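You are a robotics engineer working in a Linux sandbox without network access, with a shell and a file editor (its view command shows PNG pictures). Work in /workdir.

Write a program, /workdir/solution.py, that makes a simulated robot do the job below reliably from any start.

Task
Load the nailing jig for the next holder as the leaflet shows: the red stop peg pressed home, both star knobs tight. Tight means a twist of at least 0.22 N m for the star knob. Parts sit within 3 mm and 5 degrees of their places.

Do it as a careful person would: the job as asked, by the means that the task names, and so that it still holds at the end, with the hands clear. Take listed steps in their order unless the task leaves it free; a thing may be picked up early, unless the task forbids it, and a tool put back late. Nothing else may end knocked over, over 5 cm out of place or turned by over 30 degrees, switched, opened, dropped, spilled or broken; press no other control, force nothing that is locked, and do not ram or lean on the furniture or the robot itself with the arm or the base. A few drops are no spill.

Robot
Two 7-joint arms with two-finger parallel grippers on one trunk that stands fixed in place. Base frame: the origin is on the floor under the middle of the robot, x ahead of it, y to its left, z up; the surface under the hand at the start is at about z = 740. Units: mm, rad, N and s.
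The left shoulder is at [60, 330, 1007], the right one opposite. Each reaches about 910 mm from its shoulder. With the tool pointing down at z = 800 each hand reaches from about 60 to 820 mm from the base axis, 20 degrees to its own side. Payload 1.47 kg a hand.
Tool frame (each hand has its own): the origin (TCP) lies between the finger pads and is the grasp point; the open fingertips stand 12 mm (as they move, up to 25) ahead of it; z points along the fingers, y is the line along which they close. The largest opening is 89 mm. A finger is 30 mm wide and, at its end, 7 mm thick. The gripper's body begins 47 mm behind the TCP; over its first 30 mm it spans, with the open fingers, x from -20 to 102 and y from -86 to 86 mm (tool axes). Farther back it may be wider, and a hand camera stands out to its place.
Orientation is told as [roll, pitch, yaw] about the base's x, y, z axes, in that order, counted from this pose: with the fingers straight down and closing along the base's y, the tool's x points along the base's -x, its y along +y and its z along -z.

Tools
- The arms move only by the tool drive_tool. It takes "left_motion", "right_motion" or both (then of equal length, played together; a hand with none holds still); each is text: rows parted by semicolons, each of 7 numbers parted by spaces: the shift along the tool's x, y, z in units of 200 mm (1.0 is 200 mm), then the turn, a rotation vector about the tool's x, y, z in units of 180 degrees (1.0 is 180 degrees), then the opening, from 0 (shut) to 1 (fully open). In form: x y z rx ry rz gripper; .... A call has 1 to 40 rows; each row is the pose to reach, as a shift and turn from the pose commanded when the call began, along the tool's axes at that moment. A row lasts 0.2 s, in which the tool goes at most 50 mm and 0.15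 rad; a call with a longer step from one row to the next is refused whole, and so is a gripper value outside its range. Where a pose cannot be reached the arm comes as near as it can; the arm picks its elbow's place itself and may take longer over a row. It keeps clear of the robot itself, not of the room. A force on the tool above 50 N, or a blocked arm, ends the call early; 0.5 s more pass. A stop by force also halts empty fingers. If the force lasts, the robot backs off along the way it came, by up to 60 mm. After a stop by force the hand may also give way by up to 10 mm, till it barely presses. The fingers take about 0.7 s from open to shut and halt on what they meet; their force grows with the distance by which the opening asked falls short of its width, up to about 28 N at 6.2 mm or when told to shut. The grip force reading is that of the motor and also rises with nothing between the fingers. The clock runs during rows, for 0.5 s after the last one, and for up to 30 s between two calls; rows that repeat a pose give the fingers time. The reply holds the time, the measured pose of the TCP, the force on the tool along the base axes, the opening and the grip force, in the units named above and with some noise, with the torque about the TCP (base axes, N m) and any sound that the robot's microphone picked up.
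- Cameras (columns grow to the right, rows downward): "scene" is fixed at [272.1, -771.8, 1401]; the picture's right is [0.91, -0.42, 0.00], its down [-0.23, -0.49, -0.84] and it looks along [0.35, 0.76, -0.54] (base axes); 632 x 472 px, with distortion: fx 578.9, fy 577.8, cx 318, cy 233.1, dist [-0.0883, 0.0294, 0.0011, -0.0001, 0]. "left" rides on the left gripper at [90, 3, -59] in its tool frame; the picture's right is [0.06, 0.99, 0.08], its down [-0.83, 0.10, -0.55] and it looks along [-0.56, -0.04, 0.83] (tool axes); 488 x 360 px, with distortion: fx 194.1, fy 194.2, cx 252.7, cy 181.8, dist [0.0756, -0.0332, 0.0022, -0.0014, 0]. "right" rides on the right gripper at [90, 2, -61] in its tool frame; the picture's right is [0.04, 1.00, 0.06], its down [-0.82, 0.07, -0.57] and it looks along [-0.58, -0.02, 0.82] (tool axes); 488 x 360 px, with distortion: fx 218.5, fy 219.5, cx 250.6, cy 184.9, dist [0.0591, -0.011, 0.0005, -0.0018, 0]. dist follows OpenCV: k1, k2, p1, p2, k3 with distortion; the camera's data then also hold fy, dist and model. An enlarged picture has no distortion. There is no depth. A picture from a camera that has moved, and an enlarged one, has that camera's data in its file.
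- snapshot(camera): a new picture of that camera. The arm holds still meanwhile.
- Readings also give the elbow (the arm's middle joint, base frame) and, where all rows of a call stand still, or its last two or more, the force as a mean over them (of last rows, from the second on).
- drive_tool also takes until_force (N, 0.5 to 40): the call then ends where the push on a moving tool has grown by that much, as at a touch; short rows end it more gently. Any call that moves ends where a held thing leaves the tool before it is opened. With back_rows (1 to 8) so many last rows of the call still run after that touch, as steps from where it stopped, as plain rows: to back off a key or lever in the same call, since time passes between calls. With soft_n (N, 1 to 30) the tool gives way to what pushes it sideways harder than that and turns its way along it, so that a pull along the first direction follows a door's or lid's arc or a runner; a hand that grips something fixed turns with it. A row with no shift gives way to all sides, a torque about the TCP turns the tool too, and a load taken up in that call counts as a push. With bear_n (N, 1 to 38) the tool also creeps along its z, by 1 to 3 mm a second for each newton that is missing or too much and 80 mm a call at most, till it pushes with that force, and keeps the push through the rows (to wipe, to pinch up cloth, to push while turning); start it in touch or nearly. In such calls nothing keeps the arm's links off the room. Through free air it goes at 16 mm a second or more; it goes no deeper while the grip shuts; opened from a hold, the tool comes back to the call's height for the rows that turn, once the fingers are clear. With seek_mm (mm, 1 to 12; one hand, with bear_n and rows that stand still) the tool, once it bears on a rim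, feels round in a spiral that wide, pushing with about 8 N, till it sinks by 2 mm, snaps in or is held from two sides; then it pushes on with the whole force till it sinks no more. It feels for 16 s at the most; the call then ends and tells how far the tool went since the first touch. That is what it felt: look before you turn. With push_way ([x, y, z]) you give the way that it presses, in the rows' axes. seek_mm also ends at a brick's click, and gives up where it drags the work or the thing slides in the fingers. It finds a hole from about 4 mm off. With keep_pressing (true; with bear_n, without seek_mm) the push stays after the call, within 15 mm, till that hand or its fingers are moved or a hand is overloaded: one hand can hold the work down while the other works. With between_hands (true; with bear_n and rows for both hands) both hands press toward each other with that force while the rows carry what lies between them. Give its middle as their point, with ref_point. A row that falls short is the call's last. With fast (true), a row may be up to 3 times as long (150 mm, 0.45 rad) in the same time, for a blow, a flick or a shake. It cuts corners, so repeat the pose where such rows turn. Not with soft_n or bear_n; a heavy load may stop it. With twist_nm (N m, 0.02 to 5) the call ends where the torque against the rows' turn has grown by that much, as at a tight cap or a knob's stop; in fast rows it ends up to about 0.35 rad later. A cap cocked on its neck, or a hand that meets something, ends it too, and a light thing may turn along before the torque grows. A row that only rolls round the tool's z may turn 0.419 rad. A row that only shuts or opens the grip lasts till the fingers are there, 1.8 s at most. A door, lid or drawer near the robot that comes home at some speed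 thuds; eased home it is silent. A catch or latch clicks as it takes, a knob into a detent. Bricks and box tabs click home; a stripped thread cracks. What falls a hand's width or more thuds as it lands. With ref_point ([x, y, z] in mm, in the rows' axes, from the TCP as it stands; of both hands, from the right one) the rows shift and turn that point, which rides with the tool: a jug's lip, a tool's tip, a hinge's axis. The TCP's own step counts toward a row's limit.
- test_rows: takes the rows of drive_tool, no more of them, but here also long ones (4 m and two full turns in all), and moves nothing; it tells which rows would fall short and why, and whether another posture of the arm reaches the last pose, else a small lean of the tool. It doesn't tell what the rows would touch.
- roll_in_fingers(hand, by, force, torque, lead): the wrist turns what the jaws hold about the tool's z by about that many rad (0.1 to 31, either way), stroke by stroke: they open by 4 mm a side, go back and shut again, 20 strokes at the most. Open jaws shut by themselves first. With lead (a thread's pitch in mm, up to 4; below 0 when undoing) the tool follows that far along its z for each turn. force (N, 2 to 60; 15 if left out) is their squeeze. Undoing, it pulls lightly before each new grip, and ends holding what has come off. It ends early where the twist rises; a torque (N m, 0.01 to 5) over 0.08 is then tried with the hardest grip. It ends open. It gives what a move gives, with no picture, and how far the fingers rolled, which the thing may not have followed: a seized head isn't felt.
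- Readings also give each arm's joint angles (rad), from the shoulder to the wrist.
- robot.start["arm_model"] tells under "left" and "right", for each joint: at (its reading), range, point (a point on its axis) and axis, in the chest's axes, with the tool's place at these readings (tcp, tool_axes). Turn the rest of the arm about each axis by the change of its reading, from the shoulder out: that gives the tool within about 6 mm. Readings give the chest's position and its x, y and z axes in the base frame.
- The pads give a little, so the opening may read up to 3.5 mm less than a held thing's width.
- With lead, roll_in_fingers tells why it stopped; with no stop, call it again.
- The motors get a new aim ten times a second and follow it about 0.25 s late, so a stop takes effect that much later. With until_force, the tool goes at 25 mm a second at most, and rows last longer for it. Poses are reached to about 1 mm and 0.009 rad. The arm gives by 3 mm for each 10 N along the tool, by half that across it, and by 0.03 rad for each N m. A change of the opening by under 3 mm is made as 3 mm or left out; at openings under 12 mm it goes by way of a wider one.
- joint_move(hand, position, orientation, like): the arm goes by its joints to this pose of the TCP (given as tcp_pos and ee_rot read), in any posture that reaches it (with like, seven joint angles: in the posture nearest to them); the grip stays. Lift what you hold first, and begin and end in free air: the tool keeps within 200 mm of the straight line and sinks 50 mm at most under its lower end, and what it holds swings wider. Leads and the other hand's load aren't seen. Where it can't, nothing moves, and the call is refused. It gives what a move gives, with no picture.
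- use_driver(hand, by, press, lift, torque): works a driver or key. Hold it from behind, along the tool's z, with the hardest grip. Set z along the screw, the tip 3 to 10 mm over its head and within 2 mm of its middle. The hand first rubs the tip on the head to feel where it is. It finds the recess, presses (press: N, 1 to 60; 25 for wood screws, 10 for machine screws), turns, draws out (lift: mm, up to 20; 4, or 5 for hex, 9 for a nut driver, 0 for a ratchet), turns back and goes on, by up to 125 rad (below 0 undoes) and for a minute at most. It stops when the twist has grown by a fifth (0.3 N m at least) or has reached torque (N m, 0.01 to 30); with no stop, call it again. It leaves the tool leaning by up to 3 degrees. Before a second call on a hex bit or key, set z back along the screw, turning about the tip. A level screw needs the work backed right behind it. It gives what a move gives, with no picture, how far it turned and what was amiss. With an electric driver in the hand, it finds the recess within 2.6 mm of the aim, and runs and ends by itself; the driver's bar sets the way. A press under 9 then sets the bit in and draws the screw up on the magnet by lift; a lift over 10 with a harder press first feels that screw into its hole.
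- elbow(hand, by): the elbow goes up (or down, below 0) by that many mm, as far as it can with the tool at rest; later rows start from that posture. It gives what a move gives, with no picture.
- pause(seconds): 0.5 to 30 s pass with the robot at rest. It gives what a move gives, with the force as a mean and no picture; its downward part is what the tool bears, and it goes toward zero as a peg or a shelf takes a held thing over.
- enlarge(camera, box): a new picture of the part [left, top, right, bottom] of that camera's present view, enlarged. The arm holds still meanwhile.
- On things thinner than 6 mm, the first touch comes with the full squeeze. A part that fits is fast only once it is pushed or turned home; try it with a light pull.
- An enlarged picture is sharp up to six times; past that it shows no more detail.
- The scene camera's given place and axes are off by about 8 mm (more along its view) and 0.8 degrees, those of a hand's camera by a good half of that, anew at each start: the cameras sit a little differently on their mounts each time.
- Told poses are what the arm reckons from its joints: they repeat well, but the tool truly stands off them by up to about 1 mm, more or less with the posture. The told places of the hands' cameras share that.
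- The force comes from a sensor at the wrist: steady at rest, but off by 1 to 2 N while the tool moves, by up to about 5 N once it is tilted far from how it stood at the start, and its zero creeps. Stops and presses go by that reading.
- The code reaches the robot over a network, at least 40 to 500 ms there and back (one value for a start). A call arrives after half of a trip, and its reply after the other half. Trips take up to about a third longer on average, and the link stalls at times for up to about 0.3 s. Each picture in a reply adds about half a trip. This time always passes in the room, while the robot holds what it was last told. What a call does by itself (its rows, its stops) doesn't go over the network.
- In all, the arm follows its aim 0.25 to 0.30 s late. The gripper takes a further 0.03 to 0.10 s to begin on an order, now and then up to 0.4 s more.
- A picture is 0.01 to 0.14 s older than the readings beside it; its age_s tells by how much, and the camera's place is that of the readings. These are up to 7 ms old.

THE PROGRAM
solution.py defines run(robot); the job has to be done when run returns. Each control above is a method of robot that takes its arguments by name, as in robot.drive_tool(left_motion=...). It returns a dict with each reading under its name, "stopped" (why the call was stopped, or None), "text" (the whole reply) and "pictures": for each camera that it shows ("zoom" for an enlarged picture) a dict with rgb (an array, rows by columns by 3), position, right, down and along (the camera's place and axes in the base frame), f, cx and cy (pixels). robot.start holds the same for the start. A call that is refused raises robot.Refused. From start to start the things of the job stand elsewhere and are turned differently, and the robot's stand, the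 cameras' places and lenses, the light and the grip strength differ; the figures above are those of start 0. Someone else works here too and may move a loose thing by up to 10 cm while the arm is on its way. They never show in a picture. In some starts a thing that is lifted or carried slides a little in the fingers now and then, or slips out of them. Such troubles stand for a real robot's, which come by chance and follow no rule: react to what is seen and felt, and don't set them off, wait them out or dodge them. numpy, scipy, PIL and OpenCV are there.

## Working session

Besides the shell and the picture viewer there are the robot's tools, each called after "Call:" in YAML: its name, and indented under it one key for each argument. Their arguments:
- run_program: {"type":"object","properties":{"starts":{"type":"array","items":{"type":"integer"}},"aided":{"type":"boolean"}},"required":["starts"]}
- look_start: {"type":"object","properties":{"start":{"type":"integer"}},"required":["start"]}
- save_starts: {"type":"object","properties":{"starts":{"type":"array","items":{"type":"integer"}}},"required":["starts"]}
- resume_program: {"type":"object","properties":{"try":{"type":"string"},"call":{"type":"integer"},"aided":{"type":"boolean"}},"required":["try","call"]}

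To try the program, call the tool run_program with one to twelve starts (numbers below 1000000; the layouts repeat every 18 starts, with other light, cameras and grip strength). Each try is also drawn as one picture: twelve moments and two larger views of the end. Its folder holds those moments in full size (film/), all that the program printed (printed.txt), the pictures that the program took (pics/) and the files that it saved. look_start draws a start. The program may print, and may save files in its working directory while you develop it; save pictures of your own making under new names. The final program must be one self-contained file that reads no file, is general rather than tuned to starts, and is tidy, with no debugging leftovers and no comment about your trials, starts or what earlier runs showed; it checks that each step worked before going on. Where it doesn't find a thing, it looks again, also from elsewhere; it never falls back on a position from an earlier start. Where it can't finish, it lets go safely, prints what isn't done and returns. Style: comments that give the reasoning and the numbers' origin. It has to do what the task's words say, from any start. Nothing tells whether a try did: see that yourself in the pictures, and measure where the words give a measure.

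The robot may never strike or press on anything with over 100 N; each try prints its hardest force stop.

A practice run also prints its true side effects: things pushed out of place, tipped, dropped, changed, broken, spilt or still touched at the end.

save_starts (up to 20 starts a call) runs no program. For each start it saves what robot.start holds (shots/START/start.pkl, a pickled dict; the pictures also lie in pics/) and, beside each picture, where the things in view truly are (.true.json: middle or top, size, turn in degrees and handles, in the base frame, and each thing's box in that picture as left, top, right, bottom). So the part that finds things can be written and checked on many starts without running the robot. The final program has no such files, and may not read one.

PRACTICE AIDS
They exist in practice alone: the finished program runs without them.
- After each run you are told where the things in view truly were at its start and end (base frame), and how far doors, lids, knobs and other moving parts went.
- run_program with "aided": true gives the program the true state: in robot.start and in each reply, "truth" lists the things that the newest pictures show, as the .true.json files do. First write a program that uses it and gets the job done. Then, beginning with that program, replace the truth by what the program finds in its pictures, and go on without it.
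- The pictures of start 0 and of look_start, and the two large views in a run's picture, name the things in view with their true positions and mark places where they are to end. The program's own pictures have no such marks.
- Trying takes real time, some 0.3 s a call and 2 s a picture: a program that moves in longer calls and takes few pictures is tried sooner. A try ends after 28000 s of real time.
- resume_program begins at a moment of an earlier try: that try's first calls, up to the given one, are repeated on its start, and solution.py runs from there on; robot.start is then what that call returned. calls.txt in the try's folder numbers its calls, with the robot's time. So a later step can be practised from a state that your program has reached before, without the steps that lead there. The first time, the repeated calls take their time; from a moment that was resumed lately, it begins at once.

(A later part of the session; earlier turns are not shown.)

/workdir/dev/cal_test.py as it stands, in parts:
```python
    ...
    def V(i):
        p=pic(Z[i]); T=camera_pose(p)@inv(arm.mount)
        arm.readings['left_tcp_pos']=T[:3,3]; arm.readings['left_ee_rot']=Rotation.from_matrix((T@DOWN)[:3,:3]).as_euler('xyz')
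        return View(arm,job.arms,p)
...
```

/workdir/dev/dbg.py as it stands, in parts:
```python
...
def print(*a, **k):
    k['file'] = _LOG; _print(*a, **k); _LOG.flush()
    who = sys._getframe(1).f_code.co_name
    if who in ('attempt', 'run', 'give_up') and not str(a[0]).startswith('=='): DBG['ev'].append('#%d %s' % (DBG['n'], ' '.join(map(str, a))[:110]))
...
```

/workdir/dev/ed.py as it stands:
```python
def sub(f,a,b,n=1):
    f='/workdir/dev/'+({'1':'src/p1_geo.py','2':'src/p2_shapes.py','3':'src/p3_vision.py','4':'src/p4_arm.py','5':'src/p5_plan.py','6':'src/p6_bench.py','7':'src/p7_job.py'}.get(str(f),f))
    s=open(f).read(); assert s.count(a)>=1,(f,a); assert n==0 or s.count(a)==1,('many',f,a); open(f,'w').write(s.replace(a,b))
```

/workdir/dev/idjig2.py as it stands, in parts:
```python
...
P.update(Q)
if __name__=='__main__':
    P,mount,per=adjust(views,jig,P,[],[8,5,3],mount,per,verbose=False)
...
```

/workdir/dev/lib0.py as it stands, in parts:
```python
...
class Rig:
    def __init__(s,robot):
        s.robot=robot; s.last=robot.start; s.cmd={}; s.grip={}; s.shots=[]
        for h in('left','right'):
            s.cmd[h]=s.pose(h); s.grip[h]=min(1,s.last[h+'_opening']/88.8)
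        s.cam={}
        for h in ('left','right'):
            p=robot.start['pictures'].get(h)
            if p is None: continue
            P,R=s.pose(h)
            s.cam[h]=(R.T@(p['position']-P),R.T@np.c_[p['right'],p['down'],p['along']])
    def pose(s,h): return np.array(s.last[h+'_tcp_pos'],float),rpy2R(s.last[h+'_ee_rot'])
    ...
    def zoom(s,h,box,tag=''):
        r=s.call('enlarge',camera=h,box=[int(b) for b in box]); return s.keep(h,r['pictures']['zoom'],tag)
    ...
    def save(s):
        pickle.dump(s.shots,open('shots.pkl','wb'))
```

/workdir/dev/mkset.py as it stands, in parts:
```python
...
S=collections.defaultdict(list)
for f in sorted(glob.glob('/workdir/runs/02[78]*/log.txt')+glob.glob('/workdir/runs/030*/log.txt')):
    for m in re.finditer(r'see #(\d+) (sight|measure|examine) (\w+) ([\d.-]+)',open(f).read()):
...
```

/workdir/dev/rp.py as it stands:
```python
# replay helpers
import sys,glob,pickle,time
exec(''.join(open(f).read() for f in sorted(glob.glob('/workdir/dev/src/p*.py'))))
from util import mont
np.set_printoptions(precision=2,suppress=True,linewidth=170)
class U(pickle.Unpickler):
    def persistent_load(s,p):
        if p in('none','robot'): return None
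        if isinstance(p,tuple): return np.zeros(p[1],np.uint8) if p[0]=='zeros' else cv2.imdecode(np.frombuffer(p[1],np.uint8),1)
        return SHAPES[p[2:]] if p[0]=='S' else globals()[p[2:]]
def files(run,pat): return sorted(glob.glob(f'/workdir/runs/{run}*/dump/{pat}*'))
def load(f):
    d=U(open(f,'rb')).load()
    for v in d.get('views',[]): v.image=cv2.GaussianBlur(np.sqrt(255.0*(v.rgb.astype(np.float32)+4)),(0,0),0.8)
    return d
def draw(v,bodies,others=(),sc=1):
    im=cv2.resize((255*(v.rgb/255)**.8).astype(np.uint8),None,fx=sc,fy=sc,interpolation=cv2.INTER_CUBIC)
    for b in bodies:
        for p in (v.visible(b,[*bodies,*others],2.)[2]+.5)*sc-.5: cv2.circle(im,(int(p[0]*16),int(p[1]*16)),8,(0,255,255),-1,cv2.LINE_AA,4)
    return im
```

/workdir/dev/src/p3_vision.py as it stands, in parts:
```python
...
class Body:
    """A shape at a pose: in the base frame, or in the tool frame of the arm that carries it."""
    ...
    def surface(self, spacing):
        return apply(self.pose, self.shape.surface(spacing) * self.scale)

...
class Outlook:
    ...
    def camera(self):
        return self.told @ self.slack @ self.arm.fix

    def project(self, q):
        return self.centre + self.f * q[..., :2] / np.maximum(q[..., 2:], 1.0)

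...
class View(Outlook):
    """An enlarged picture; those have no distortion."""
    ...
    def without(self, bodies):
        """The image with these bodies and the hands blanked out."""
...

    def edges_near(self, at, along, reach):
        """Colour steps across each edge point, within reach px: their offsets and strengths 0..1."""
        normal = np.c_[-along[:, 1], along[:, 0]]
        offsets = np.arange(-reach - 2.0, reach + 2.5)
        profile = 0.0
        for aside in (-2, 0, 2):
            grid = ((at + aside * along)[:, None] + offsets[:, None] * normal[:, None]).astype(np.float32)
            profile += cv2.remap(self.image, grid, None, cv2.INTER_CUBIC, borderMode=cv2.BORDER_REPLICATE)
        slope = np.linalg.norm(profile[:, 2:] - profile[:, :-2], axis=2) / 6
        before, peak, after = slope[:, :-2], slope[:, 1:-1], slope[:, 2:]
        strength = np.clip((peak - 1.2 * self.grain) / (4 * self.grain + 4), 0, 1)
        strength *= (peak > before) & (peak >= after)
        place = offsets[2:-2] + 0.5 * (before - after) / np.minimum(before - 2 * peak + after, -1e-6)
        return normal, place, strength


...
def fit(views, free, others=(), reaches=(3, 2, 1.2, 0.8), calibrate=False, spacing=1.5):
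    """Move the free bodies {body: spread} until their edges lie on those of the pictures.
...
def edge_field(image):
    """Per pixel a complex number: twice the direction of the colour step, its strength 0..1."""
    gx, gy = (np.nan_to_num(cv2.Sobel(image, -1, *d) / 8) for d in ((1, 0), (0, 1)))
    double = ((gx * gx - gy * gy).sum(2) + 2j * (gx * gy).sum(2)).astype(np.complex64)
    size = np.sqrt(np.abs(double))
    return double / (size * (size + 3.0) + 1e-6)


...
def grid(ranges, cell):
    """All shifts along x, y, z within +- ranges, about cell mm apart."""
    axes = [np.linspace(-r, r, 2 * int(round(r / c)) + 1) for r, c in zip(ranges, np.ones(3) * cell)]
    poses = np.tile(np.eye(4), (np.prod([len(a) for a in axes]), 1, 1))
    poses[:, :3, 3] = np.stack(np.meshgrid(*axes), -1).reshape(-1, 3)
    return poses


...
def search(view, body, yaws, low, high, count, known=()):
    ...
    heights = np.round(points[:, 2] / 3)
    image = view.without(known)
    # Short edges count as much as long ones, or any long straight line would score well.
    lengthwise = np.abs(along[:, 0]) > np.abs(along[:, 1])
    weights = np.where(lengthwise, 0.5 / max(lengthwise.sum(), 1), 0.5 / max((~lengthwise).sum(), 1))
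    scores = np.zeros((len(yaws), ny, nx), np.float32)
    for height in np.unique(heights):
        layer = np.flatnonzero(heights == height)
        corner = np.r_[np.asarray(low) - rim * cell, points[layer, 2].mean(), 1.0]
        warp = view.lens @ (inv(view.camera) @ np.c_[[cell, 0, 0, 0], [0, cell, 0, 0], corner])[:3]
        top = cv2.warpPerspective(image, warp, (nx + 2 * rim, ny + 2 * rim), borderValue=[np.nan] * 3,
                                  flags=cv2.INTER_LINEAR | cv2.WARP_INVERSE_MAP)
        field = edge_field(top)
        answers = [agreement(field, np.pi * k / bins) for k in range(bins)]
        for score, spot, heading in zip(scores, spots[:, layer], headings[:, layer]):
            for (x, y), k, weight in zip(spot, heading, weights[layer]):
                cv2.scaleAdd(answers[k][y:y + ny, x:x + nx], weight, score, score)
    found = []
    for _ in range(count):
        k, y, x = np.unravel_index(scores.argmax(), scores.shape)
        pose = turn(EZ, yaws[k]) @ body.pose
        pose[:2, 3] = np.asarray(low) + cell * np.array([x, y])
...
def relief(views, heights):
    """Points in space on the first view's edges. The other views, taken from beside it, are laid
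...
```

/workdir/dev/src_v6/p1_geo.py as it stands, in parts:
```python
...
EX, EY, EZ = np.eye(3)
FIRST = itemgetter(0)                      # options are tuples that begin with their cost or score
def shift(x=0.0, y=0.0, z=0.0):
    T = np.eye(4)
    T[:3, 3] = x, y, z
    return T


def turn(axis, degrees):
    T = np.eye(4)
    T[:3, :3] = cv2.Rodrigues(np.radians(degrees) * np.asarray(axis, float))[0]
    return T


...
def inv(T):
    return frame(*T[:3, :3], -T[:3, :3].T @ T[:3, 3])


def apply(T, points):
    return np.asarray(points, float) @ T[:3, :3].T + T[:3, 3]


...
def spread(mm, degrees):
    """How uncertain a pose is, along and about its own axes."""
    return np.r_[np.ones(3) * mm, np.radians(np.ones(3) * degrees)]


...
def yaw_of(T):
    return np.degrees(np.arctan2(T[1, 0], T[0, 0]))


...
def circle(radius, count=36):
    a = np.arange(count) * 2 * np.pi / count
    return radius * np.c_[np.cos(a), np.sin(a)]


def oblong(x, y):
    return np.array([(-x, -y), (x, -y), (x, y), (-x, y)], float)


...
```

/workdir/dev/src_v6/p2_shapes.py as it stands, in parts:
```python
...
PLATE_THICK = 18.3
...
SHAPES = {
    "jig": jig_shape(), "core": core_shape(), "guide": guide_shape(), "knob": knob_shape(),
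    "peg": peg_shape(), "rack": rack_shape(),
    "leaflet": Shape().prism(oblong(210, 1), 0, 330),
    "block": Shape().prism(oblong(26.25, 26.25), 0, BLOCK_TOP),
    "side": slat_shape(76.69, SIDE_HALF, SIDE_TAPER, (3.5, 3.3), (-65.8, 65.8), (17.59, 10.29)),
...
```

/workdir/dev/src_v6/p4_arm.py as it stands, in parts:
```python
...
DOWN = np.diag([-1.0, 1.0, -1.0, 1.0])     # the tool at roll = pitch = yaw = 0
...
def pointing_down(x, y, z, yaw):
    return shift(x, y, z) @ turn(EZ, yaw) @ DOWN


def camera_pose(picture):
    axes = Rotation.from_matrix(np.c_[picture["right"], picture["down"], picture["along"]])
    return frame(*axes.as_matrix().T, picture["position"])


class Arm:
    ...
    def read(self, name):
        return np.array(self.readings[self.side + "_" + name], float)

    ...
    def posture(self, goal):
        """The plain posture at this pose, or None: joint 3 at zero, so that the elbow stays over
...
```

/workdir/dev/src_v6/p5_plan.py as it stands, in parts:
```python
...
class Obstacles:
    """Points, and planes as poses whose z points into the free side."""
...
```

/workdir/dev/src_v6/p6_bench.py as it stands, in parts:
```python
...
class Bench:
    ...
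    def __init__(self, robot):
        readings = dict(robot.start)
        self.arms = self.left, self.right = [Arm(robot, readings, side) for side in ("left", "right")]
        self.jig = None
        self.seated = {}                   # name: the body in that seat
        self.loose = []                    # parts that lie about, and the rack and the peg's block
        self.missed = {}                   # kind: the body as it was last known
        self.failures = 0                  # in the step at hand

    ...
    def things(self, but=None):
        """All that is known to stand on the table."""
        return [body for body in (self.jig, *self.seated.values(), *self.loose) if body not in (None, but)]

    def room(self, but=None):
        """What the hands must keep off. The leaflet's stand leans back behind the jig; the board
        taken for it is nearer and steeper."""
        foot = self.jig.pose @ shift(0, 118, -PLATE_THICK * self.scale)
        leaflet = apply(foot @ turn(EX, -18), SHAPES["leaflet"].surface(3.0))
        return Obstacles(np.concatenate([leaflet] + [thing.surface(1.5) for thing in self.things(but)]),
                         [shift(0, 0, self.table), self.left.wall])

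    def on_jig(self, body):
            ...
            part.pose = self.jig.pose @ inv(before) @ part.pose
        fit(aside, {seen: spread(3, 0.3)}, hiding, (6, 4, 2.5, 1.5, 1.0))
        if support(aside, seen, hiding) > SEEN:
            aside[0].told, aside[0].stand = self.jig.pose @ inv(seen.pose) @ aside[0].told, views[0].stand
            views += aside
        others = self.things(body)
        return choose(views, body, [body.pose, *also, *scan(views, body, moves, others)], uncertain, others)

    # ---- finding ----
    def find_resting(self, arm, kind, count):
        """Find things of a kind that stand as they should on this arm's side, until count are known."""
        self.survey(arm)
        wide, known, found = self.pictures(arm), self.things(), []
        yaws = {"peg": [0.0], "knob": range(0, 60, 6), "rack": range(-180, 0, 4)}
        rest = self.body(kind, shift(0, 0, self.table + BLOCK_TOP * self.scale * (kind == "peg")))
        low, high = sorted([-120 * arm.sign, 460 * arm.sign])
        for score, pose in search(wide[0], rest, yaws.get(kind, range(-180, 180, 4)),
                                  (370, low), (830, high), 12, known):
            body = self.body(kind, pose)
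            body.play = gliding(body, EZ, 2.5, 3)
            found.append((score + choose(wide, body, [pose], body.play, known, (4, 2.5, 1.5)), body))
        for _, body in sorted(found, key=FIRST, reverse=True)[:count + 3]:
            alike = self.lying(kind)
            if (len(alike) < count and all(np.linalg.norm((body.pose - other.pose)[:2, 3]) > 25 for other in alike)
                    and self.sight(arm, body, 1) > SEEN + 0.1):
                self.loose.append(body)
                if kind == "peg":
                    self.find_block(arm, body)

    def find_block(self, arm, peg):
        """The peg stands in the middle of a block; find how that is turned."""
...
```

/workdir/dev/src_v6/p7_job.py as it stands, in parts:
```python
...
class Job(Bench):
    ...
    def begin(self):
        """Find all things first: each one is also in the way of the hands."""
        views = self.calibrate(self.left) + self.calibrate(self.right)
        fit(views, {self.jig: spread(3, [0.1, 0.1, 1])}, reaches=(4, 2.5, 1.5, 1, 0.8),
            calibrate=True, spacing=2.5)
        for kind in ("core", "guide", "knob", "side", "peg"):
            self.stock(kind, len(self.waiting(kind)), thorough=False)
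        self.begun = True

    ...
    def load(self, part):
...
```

```bash
cd /workdir; ls shots | head -30; python - <<'E'
import json,glob
for s in range(18):
    fs=glob.glob(f'/workdir/shots/{s}/pics/*scene*.true.json')+glob.glob(f'/workdir/shots/{s}/*scene*.true.json')
    if not fs: continue
    d=json.load(open(fs[0]))
    if s==0: print(json.dumps(d)[:2500])
E
```

```text
0
1
10
11
12
13
14
15
16
17
2
3
4
5
6
7
8
9
{"time_s": 0.0, "things": [{"name": "side slat", "centre": [616.0, 279.0, 772.0], "size": [157.0, 8.0, 66.0], "yaw": -78.0, "tilt": 7, "foot_top_z": [729.0, 814.0], "box": [244, 164, 284, 215]}, {"name": "side slat", "centre": [572.0, 270.0, 772.0], "size": [157.0, 8.0, 66.0], "yaw": -78.0, "tilt": 7, "foot_top_z": [729.0, 814.0], "box": [238, 179, 266, 221]}, {"name": "tapered core", "centre": [560.0, -251.0, 769.0], "size": [121.0, 77.0, 59.0], "yaw": -83.0, "tilt": 0, "foot_top_z": [740.0, 798.0], "box": [306, 331, 392, 419]}, {"name": "face slat", "centre": [661.0, 287.0, 790.0], "size": [159.0, 97.0, 8.0], "yaw": -78.0, "tilt": 90, "foot_top_z": [735.0, 845.0], "box": [261, 147, 304, 207]}, {"name": "nail guide", "centre": [689.0, -293.0, 754.0], "size": [174.0, 97.0, 28.0], "yaw": -99.0, "tilt": 0, "foot_top_z": [740.0, 768.0], "box": [389, 328, 489, 427]}, {"name": "stop peg", "centre": [476.0, 114.0, 797.0], "size": [39.0, 39.0, 97.0], "yaw": 86.0, "tilt": 0, "foot_top_z": [749.0, 846.0], "box": [209, 225, 231, 257]}, {"name": "star knob", "centre": [465.0, 6.0, 748.0], "size": [36.0, 36.0, 17.0], "yaw": -91.0, "tilt": 0, "foot_top_z": [740.0, 757.0], "box": [224, 284, 246, 303]}, {"name": "star knob", "centre": [467.0, -121.0, 748.0], "size": [36.0, 36.0, 17.0], "yaw": -114.0, "tilt": 0, "foot_top_z": [740.0, 757.0], "box": [249, 330, 273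, 349]}, {"name": "peg block", "centre": [476.0, 114.0, 751.0], "size": [52.0, 52.0, 22.0], "yaw": -60.0, "tilt": 0, "foot_top_z": [740.0, 762.0], "box": [203, 245, 243, 275]}]}
```

```bash
cd /workdir/dev; python - <<'E'
exec(open('rp.py').read())
from PIL import Image
ims=[]
for p in ('105_relief','978_relief','980_sight'):
    fs=files('030_start50',p); print(fs)
    if fs:
        d=load(fs[0]); ims+= [draw(v,[])[::-1,::-1] for v in d['views'][:2]]
P=sorted(glob.glob('/workdir/runs/030_start50/pics/*.png'))
print(P[:14])
ims+=[np.array(Image.open(f).convert('RGB'))[::-1,::-1][:360,:488] for f in P[5:11]]
while len(ims)%4: ims.append(ims[0]*0)
Image.fromarray(np.concatenate([np.concatenate(ims[i:i+4],1) for i in range(0,len(ims),4)])).save('a.png')
E
```

```text
[]
['/workdir/runs/030_start50/dump/978_relief_side.pkl']
['/workdir/runs/030_start50/dump/980_sight_side.pkl']
['/workdir/runs/030_start50/pics/000_left.png', '/workdir/runs/030_start50/pics/000_right.png', '/workdir/runs/030_start50/pics/000_scene.png', '/workdir/runs/030_start50/pics/001_left.png', '/workdir/runs/030_start50/pics/002_right.png', '/workdir/runs/030_start50/pics/006_zoom.png', '/workdir/runs/030_start50/pics/007_zoom.png', '/workdir/runs/030_start50/pics/008_zoom.png', '/workdir/runs/030_start50/pics/011_zoom.png', '/workdir/runs/030_start50/pics/014_zoom.png', '/workdir/runs/030_start50/pics/016_zoom.png', '/workdir/runs/030_start50/pics/021_zoom.png', '/workdir/runs/030_start50/pics/022_zoom.png', '/workdir/runs/030_start50/pics/023_zoom.png']
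```

View /workdir/dev/a.png

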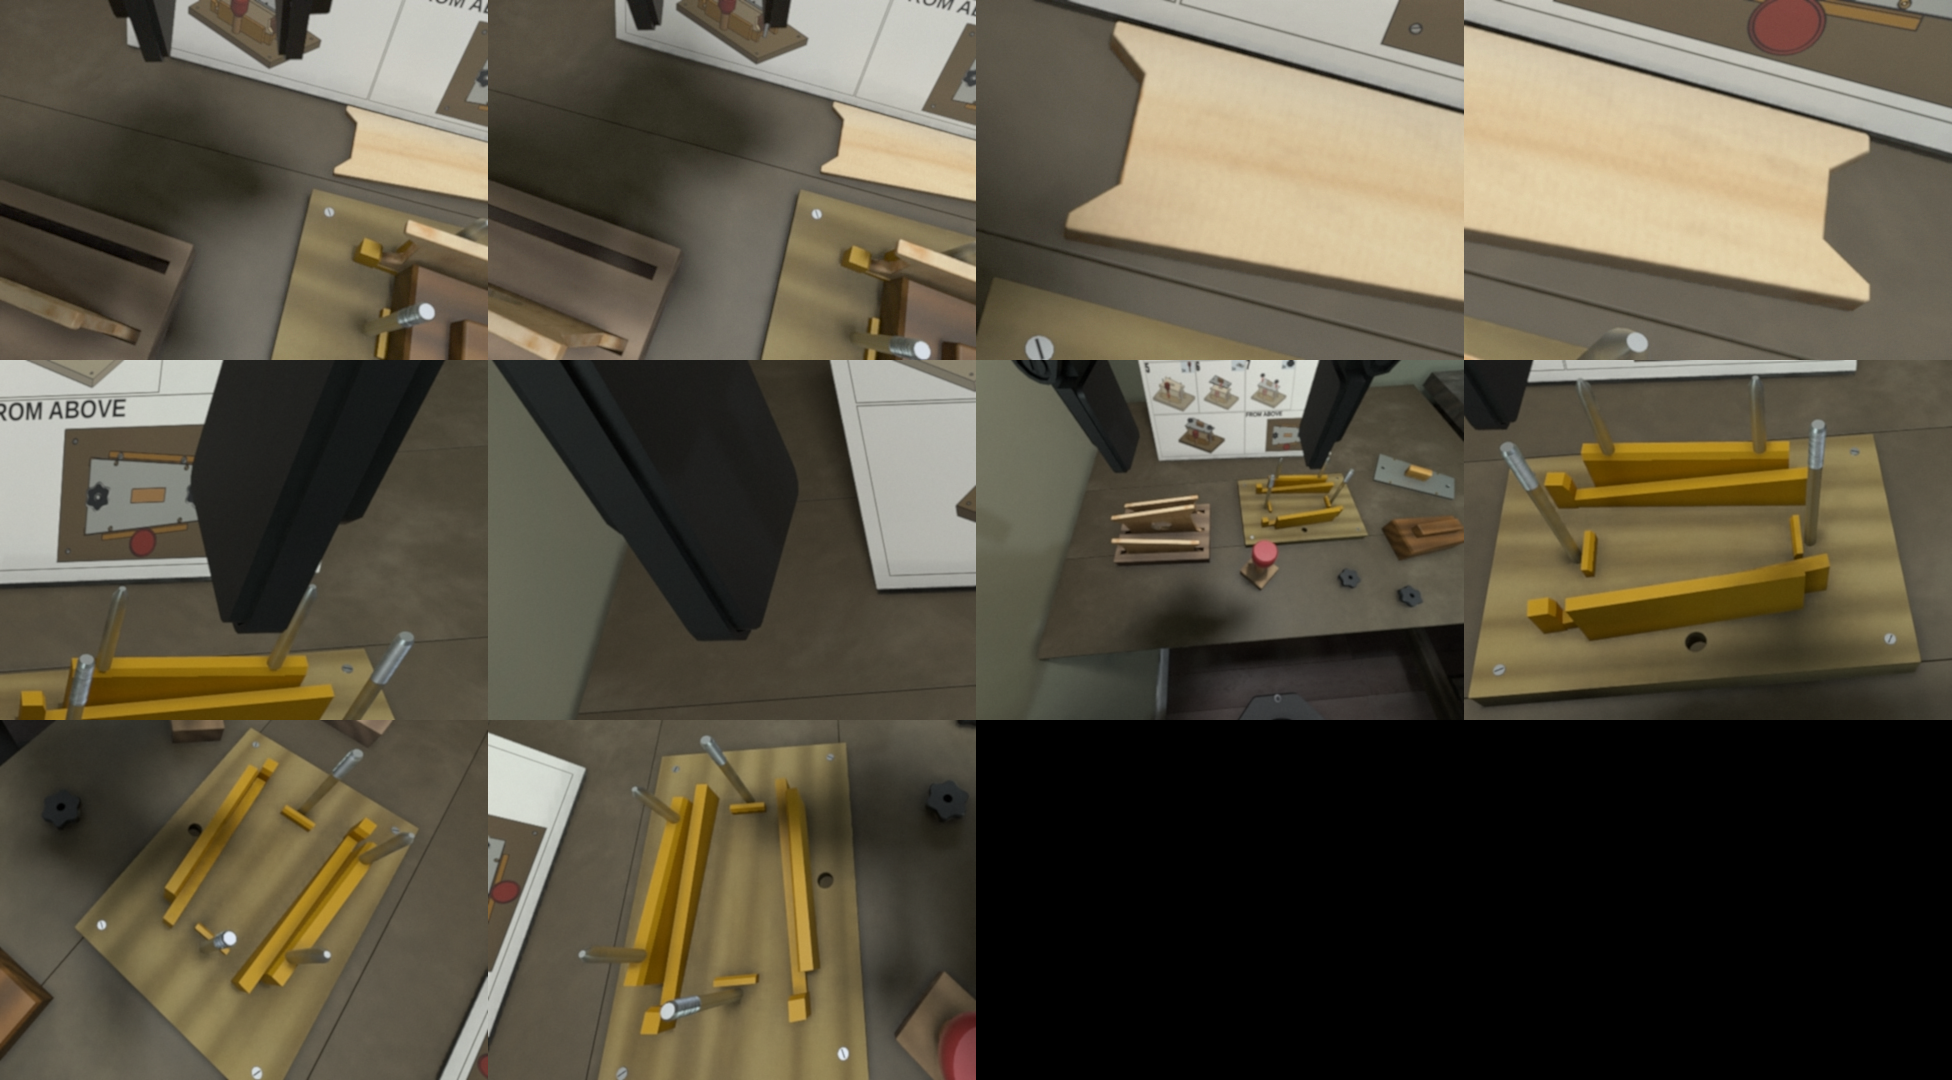

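```bash
cd /workdir/dev; cat > lf.py <<'E'
exec(open('rp.py').read())
import json,os
from PIL import Image
def pic(f):
    j=json.load(open(f[:-4]+'.json')); j['rgb']=np.array(Image.open(f).convert('RGB')); return j
def getjob(run):
    return U(open(sorted(glob.glob(run+'/ck1_*'))[0],'rb')).load()[2]
def view(job,arm,f):
    p=pic(f)
    T=camera_pose(p)@inv(arm.mount)
    arm.readings[arm.side+'_tcp_pos']=T[:3,3]; arm.readings[arm.side+'_ee_rot']=Rotation.from_matrix((T@DOWN)[:3,:3]).as_euler('xyz'); arm.aim=T
    arm.readings[arm.side+'_opening']=88.7
    return View(arm,job.arms,p)
if __name__=='__main__':
    ims=[];seen=set()
    for run in sorted(glob.glob('/workdir/runs/02[78]*')+glob.glob('/workdir/runs/030*')):
        k=int(run.split('start')[1])%18
        if k in seen: continue
        seen.add(k)
        job=getjob(run); v=view(job,job.left,run+'/pics/008_zoom.png')
        P=job.jig.pose@shift(-480,480,-PLATE_THICK*job.scale)@np.diag([2,-2,1,1.])
        W=v.lens@(inv(v.camera)@P)[:3][:,[0,1,3]]
        im=cv2.warpPerspective(v.rgb,W,(480,260),flags=cv2.INTER_LINEAR|cv2.WARP_INVERSE_MAP)
        for y in (100,200): cv2.line(im,(0,240-y//2),(480,240-y//2),(0,255,255),1)
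        cv2.putText(im,run[14:]+' L%d'%k,(3,16),0,.5,(255,255,0),1); ims.append(im)
    while len(ims)%4: ims.append(ims[0]*0)
    Image.fromarray(np.concatenate([np.concatenate(ims[i:i+4],1) for i in range(0,len(ims),4)])).save('a.png')
E
python lf.py; cat /workdir/runs/030_start50/pics/008_zoom.json
```

```text
{"position": [412.6, 192.6, 1122.1], "right": [0.0012, 1.0, 0.0109], "down": [0.8963, -0.0058, 0.4432], "along": [0.4433, 0.0092, -0.8963], "f": 207.6, "cx": 234.4, "cy": 175.0, "age_s": 0.106}
```

View /workdir/dev/a.png

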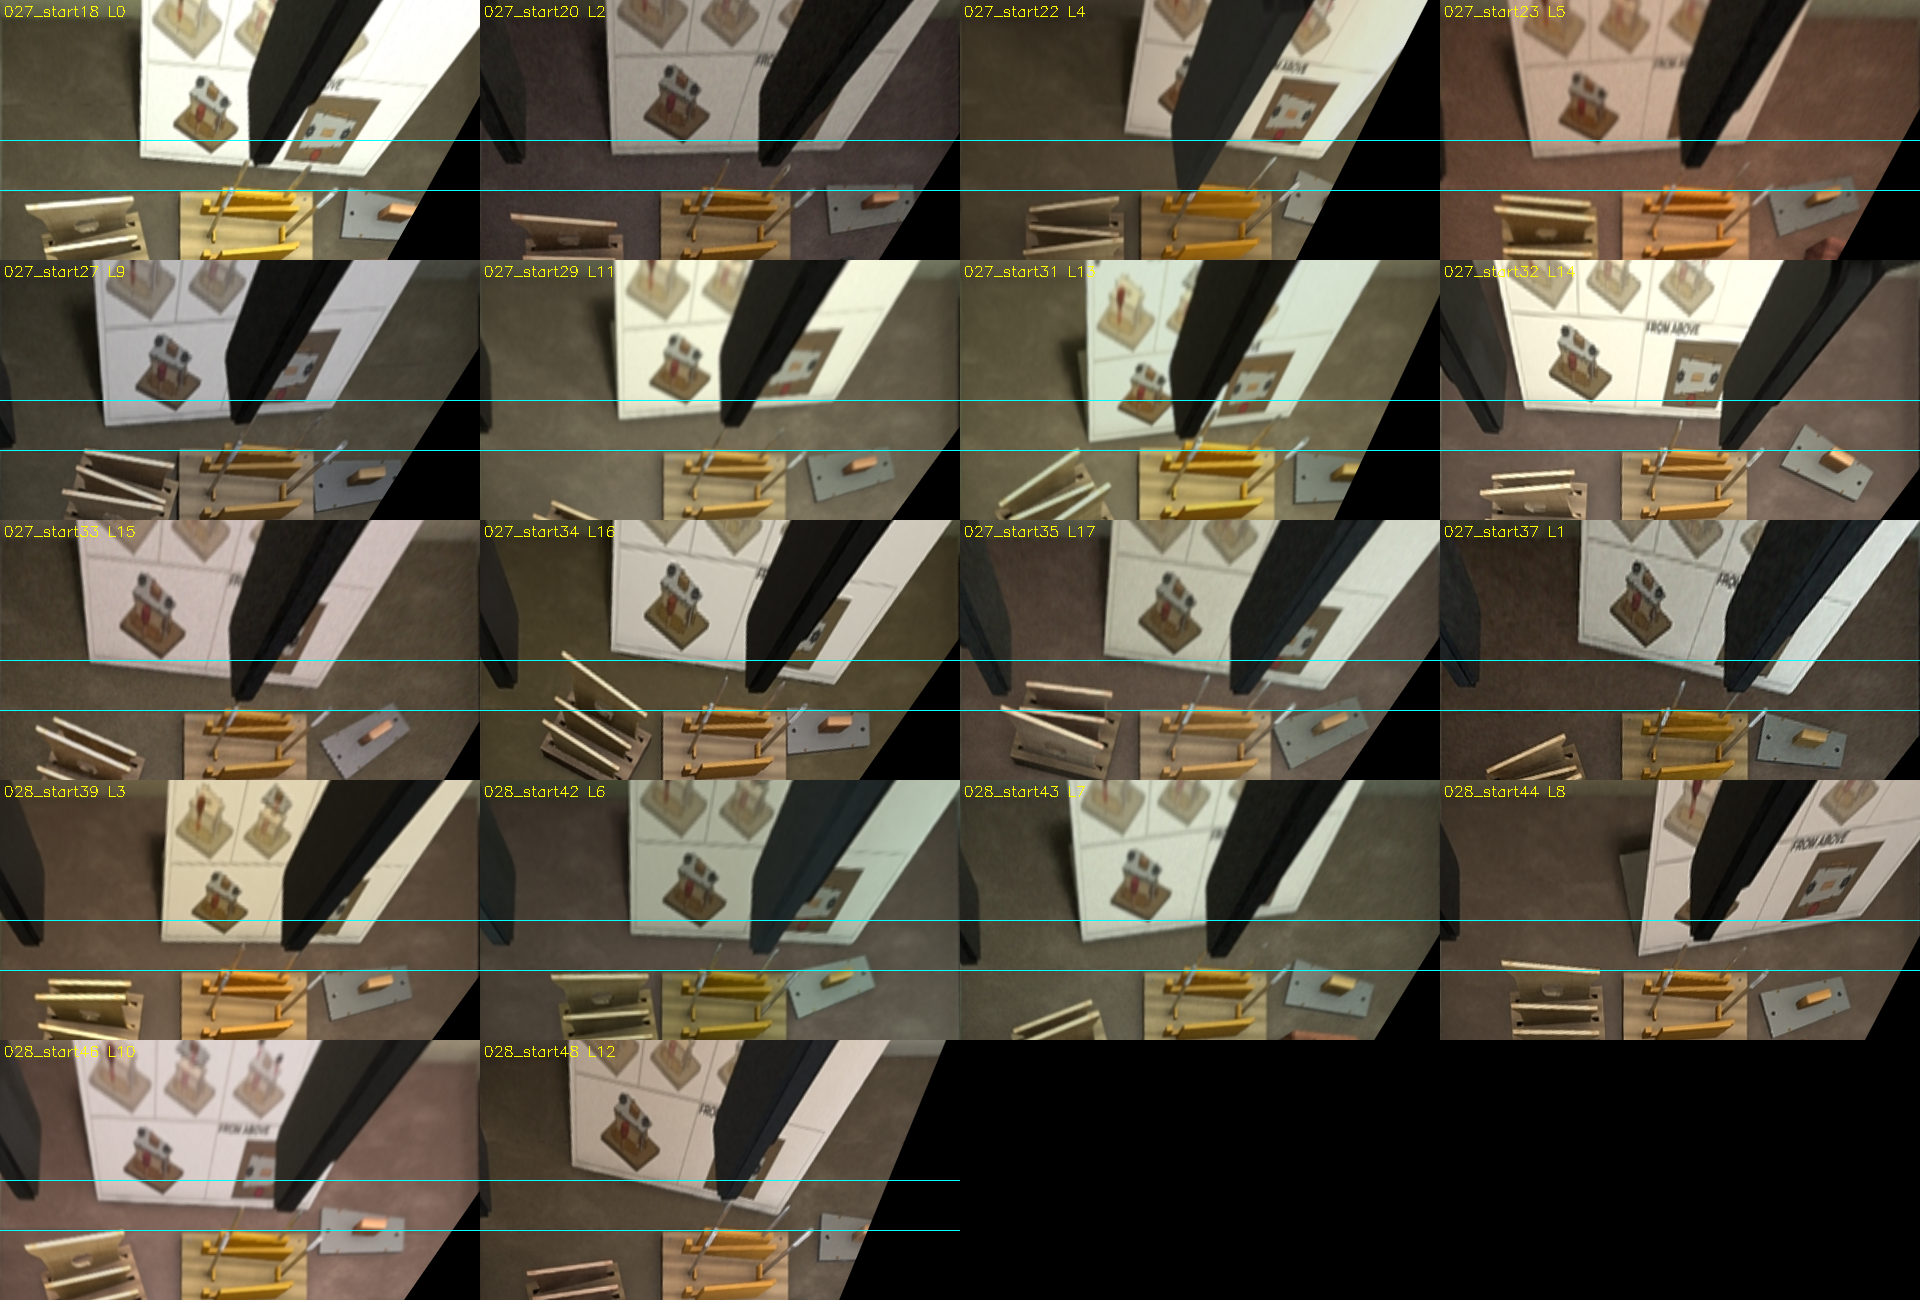

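```bash
cd /workdir/dev; cat > lf2.py <<'E'
__name__='x'
exec(open('lf.py').read())
def foot(job,views):
    table = job.jig.pose @ shift(0, 175, -PLATE_THICK * job.scale)
    poses = np.concatenate([table @ grid((120, 55, 0), (20, 1, 1)) @ turn(EZ, yaw) for yaw in np.arange(-17, 17.1, .5)])
    step = 0.0
    for view in views:
        image = view.without(job.things()).mean(2)
        T = inv(view.camera) @ poses
        for side in (-1, 1):
            line = np.c_[np.arange(-220, 221, 10), np.full(45, 2.5 * side), np.zeros(45)]
            at = view.project(line @ T[:, :3, :3].transpose(0, 2, 1) + T[:, None, :3, 3])
            from scipy.ndimage import map_coordinates
            b = map_coordinates(image, at.T[::-1], order=1, cval=np.nan).T
            if side<0: a=b
        step += np.nansum(np.clip(b-a,-30,30),axis=1)
    return poses[step.argmax()], step.max()
for run in ('030_start50','030_start51','021_start16'):
    run='/workdir/runs/'+run
    job=getjob(run); P=sorted(glob.glob(run+'/pics/*zoom.png')); job.loose=[]
    V=[view(job,job.left,P[2]),view(job,job.right,P[8])]
    t=time.time(); F,s=foot(job,V); print(run,(inv(job.jig.pose)@F)[:3,3],yaw_of(inv(job.jig.pose)@F),s,time.time()-t)
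    for f in sorted(glob.glob(run+'/dump/*relief*'))[:40]:
        d=load(f)
        if d['views'][0].camera[0,3]<570 or abs(d['views'][0].camera[1,3])>230: continue
        p=apply(inv(F),relief(d['views'],d['heights'])); p=p[(p[:,1]>-2)&(p[:,2]>8)&(abs(p[:,0])<200)]
        if len(p)>200:
            k=np.ones(len(p),bool)
            for w in (20,10,5,3,2):
                c=np.linalg.lstsq(np.c_[p[k][:,[0,2]],np.ones(k.sum())],p[k,1],rcond=None)[0]; k=abs(np.c_[p[:,[0,2]],np.ones(len(p))]@c-p[:,1])<w
            print('  ',f[-22:],len(p),k.sum(),'yaw %.1f tilt %.1f off %.1f'%(np.degrees(c[0]),np.degrees(np.arctan(c[1])),c[2]),p[k,2].max())
E
python lf2.py
```

```text
/workdir/runs/030_start50 [-100.    173.    -17.38] -2.999999999999996 2068.0847 2.00429105758667
   p/1004_relief_side.pkl 921 681 yaw -0.1 tilt 27.0 off -4.2 65.37106512059586
   p/1015_relief_side.pkl 1582 1255 yaw -0.6 tilt 29.0 off -5.0 83.20770527603793
   p/1038_relief_side.pkl 424 332 yaw 0.7 tilt 28.0 off -5.8 64.24252243251203
   mp/104_relief_side.pkl 1061 891 yaw -0.0 tilt 31.4 off -8.4 52.12390709215276
   p/1231_relief_side.pkl 2180 1347 yaw 0.3 tilt 30.0 off -6.3 87.45229019387943
   p/1242_relief_side.pkl 1006 623 yaw 0.2 tilt 32.6 off -7.2 60.37374585907844
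   p/1255_relief_side.pkl 1679 1180 yaw -0.5 tilt 28.0 off -3.7 83.209699632048
   p/1278_relief_side.pkl 404 254 yaw 1.1 tilt 25.5 off -5.9 66.24154935381523
   mp/138_relief_side.pkl 1917 1233 yaw -0.2 tilt 30.0 off -5.8 75.05690233050166
/workdir/runs/030_start51 [-80.   173.   -16.94] -6.000000000000009 1891.5898 2.4469406604766846
   mp/108_relief_side.pkl 371 295 yaw -0.5 tilt 26.8 off -7.6 30.74895547027552
   mp/119_relief_side.pkl 786 382 yaw -1.5 tilt 28.1 off -7.3 70.74188925176952
   mp/146_relief_side.pkl 1845 1152 yaw 0.0 tilt 29.2 off -8.0 64.74079798500873
   mp/194_relief_side.pkl 1340 965 yaw -0.4 tilt 31.3 off -9.3 80.73748356329259
   mp/206_relief_side.pkl 1111 961 yaw -0.7 tilt 29.6 off -9.1 69.74041556297857
   mp/262_relief_side.pkl 1952 1545 yaw -0.3 tilt 30.5 off -5.1 75.73726234145863
   mp/278_relief_side.pkl 1339 1119 yaw -0.4 tilt 27.7 off -8.4 63.74294582611924
   mp/289_relief_side.pkl 874 588 yaw 0.0 tilt 28.5 off -10.9 70.74173828746063
   mp/301_relief_side.pkl 946 796 yaw -0.6 tilt 29.9 off -11.5 83.73903102819418
   mp/349_relief_side.pkl 532 508 yaw -1.0 tilt 30.0 off -8.9 94.73627993731475
   mp/372_relief_side.pkl 1119 885 yaw -0.2 tilt 29.8 off -6.9 77.7388412543936
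   mp/387_relief_side.pkl 828 629 yaw -0.7 tilt 25.0 off -2.3 66.74144351202199
   mp/401_relief_side.pkl 1492 1311 yaw 0.3 tilt 29.6 off -7.9 78.73928646544073
   mp/465_relief_side.pkl 1438 623 yaw -0.0 tilt 27.8 off -3.6 67.73974702998589
   mp/492_relief_side.pkl 519 432 yaw -0.6 tilt 26.3 off -7.6 44.74623578687226
   mp/503_relief_side.pkl 1195 1060 yaw -0.7 tilt 30.4 off -8.5 67.74064492277444
   mp/582_relief_side.pkl 1038 879 yaw -0.8 tilt 30.5 off -9.3 69.74017467616216
   mp/594_relief_side.pkl 989 786 yaw -0.5 tilt 30.4 off -10.0 82.73833519950097
   mp/642_relief_side.pkl 520 467 yaw 1.1 tilt 29.4 off -12.8 94.73565482208289
/workdir/runs/021_start16 [  0.   183.   -17.16] -8.499999999999991 1862.2231 2.380751609802246
   mp/189_relief_side.pkl 369 310 yaw 0.1 tilt 29.9 off -6.8 53.017350664036485
```

```bash
cd /workdir/dev; python - <<'E'
from ed import sub
sub(3,'''    def edges_near(self, at, along, reach):''','''    def top_view(self, image, corner, cell, size):
        """The image as it lies on the x-y plane of the corner's frame, in cells of (x, y) mm."""
        warp = self.lens @ (inv(self.camera) @ corner)[:3, [0, 1, 3]] * (*cell, 1)
        return cv2.warpPerspective(image, warp, size, borderValue=[np.nan] * 3,
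                                   flags=cv2.INTER_LINEAR | cv2.WARP_INVERSE_MAP)

    def edges_near(self, at, along, reach):''')
sub(3,'''        corner = np.r_[np.asarray(low) - rim * cell, points[layer, 2].mean(), 1.0]
        warp = view.lens @ (inv(view.camera) @ np.c_[[cell, 0, 0, 0], [0, cell, 0, 0], corner])[:3]
        top = cv2.warpPerspective(image, warp, (nx + 2 * rim, ny + 2 * rim), borderValue=[np.nan] * 3,
                                  flags=cv2.INTER_LINEAR | cv2.WARP_INVERSE_MAP)
        field = edge_field(top)
''','''        corner = shift(*np.asarray(low) - rim * cell, points[layer, 2].mean())
        field = edge_field(view.top_view(image, corner, (cell, cell), (nx + 2 * rim, ny + 2 * rim)))
''')
sub(6,'''        self.jig = None
        self.seated''','''        self.jig = self.leaflet = None
        self.seated''')
sub(6,'''        """What the hands must keep off. The leaflet's stand leans back behind the jig; the board
        taken for it is nearer and steeper."""
        foot = self.jig.pose @ shift(0, 118, -PLATE_THICK * self.scale)
        leaflet = apply(foot @ turn(EX, -18), SHAPES["leaflet"].surface(3.0))
        return Obstacles(np.concatenate([leaflet] + [thing.surface(1.5) for thing in self.things(but)]),
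                         [shift(0, 0, self.table), self.left.wall])
''','''        """What the hands must keep off."""
        points = [self.leaflet.surface(2.5)] + [thing.surface(1.5) for thing in self.things(but)]
        return Obstacles(np.concatenate(points), [shift(0, 0, self.table), self.left.wall])
''')
sub(6,'''    # ---- finding ----
''','''    # ---- finding ----
    def find_leaflet(self, views):
        """Its lower edge, 4 mm over the table behind the jig, is the line of some 440 mm along which
        the pictures turn bright. It leans back by 30 degrees; to be safe it is taken steeper."""
        images, found = [view.without([self.jig]).mean(2) for view in views], []
        for yaw in np.arange(-20, 20, 0.5):
            corner = self.jig.pose @ shift(0, 115, 4 - PLATE_THICK * self.scale) @ turn(EZ, yaw) @ shift(-360)
            tops = np.array([view.top_view(image, corner, (10, 1), (72, 120)) for view, image in zip(views, images)])
            steps = np.nansum(np.clip(tops[:, 4:] - tops[:, :-4], -30, 30), 0)
            sums = cv2.blur(steps, (44, 1), borderType=cv2.BORDER_CONSTANT)
            y, x = np.unravel_index(sums.argmax(), sums.shape)
            found.append((sums[y, x], corner @ shift(10 * x, y) @ turn(EX, -22)))
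        self.leaflet = Body(SHAPES["leaflet"], max(found, key=FIRST)[1])

''')
sub(2,'''oblong(210, 1), 0, 330)''','''oblong(260, 0.5), 0, 330)''')
sub(7,'''        views = self.calibrate(self.left) + self.calibrate(self.right)
        fit(views, {self.jig: spread(3, [0.1, 0.1, 1])}, reaches=(4, 2.5, 1.5, 1, 0.8),
            calibrate=True, spacing=2.5)
''','''        left, right = self.calibrate(self.left), self.calibrate(self.right)
        fit(left + right, {self.jig: spread(3, [0.1, 0.1, 1])}, reaches=(4, 2.5, 1.5, 1, 0.8),
            calibrate=True, spacing=2.5)
        self.find_leaflet([min(views, key=lambda view: view.f) for views in (left, right)])
''')
E
cat > lf3.py <<'E'
__name__='x'
exec(open('lf.py').read())
def withleaf(job,run):
    j=getjob(run); P=sorted(glob.glob(run+'/pics/*zoom.png'))
    j.loose=[]; V=[view(j,j.left,P[2]),view(j,j.right,P[8])]
    j.find_leaflet(V); job.leaflet=j.leaflet; return V
if len(sys.argv)==1:
  ims=[]
  for run in sorted(glob.glob('/workdir/runs/02[78]*')+glob.glob('/workdir/runs/030*')):
    job=getjob(run); t=time.time(); v=withleaf(job,run)[0]
    P=job.jig.pose@shift(-480,300,4-PLATE_THICK*job.scale)@np.diag([2,-2,1,1.])
    im=cv2.warpPerspective(v.rgb,v.lens@(inv(v.camera)@P)[:3][:,[0,1,3]],(480,110),flags=cv2.INTER_LINEAR|cv2.WARP_INVERSE_MAP)
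    for p in apply(np.linalg.inv(P)@job.leaflet.pose,[(x,0,0) for x in range(-260,261,13)]): cv2.circle(im,(int(p[0]*16),int(p[1]*16)),12,(255,0,0),-1,cv2.LINE_AA,4)
    cv2.putText(im,run[14:],(3,16),0,.5,(255,255,0),1); ims.append(im)
  print(time.time()-t)
  Image.fromarray(np.concatenate([np.concatenate(ims[i:i+4],1) for i in range(0,len(ims),4)])).save('a.png')
  a=job.left
  for z in (760,800,900):
    for lean in (0,15,30):
        print(z,lean,max(x for x in range(600,1100,5) if a.posture(shift(x,100,z)@turn(EY,-lean)@pointing_down(0,0,0,60)) is not None))
E
python lf3.py
```

```text
0.053246259689331055
760 0 745
760 15 805
760 30 855
800 0 745
800 15 805
800 30 860
900 0 730
900 15 795
900 30 855
```

View /workdir/dev/a.png

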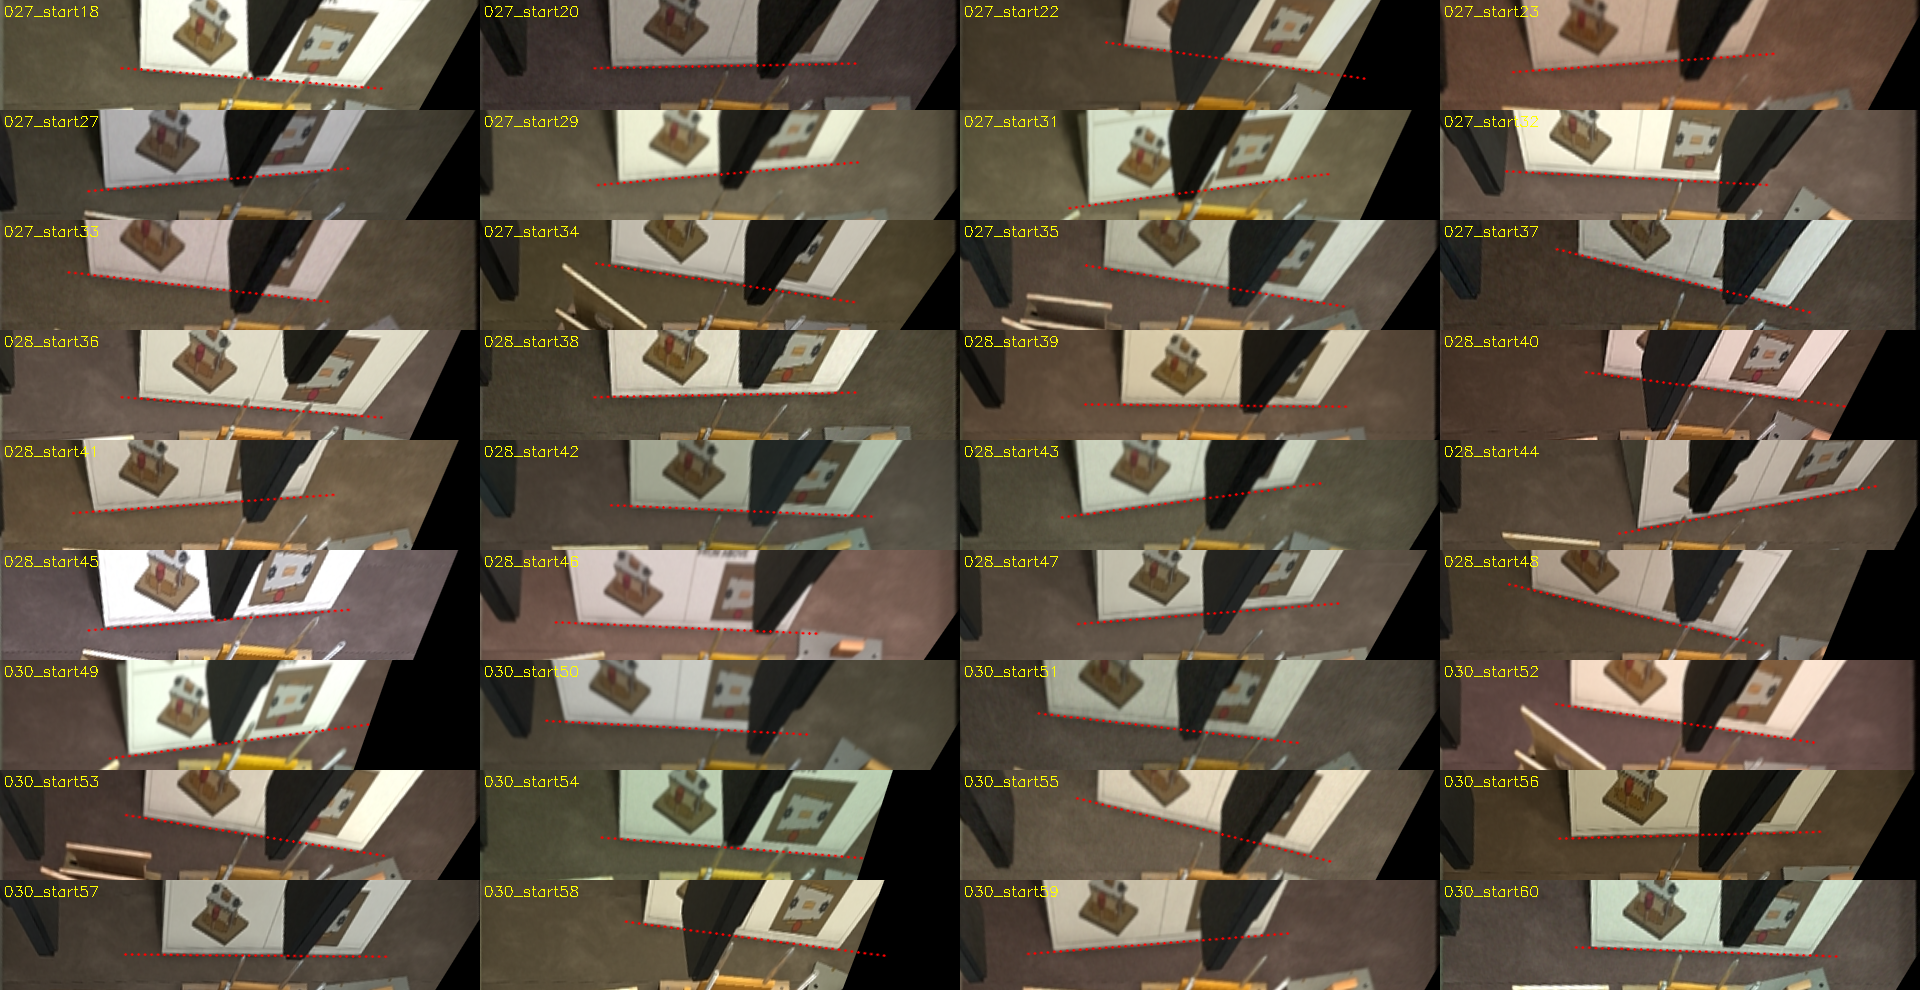

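```bash
cd /workdir/runs; for d in 01[2-9]* 02[06789]* 030*; do [ -f $d/printed.txt ] && grep -q SLIP $d/printed.txt && ! grep -q DROP $d/printed.txt && echo "$d $(grep -oE 'SLIP at \[[^]]*\]( \| #[0-9]+ SLIP at \[[^]]*\])? \| #[0-9]+ [^:]*' $d/printed.txt | tr '\n' ';' | cut -c1-330)"; done; ls -d 0* | wc -l
```

```text
019_start17 SLIP at [ 563. -224.  847.] | #54 Could not seat the core;
026_start25 SLIP at [ 498. -101.  802.] | #343 Could not seat the right knob;
027_start27 SLIP at [512.  14. 977.] | #209 Could not seat the stop peg;
028_start36 SLIP at [ 560. -251.  942.] | #54 Could not seat the core;SLIP at [618. 274. 849.] | #162 Could not seat the near side slat;SLIP at [ 492. -278.  892.] | #297 Could not seat the face slat;
029_start27 SLIP at [ 509. -101.  904.] | #333 Could not seat the stop peg;
030_start50 SLIP at [706.  91. 955.] | #91 Could not seat the far side slat;
030_start55 SLIP at [ 574. -212.  914.] | #224 Could not seat the face slat;SLIP at [ 708. -214.  903.] | #344 Could not seat the nail guide;
104
```

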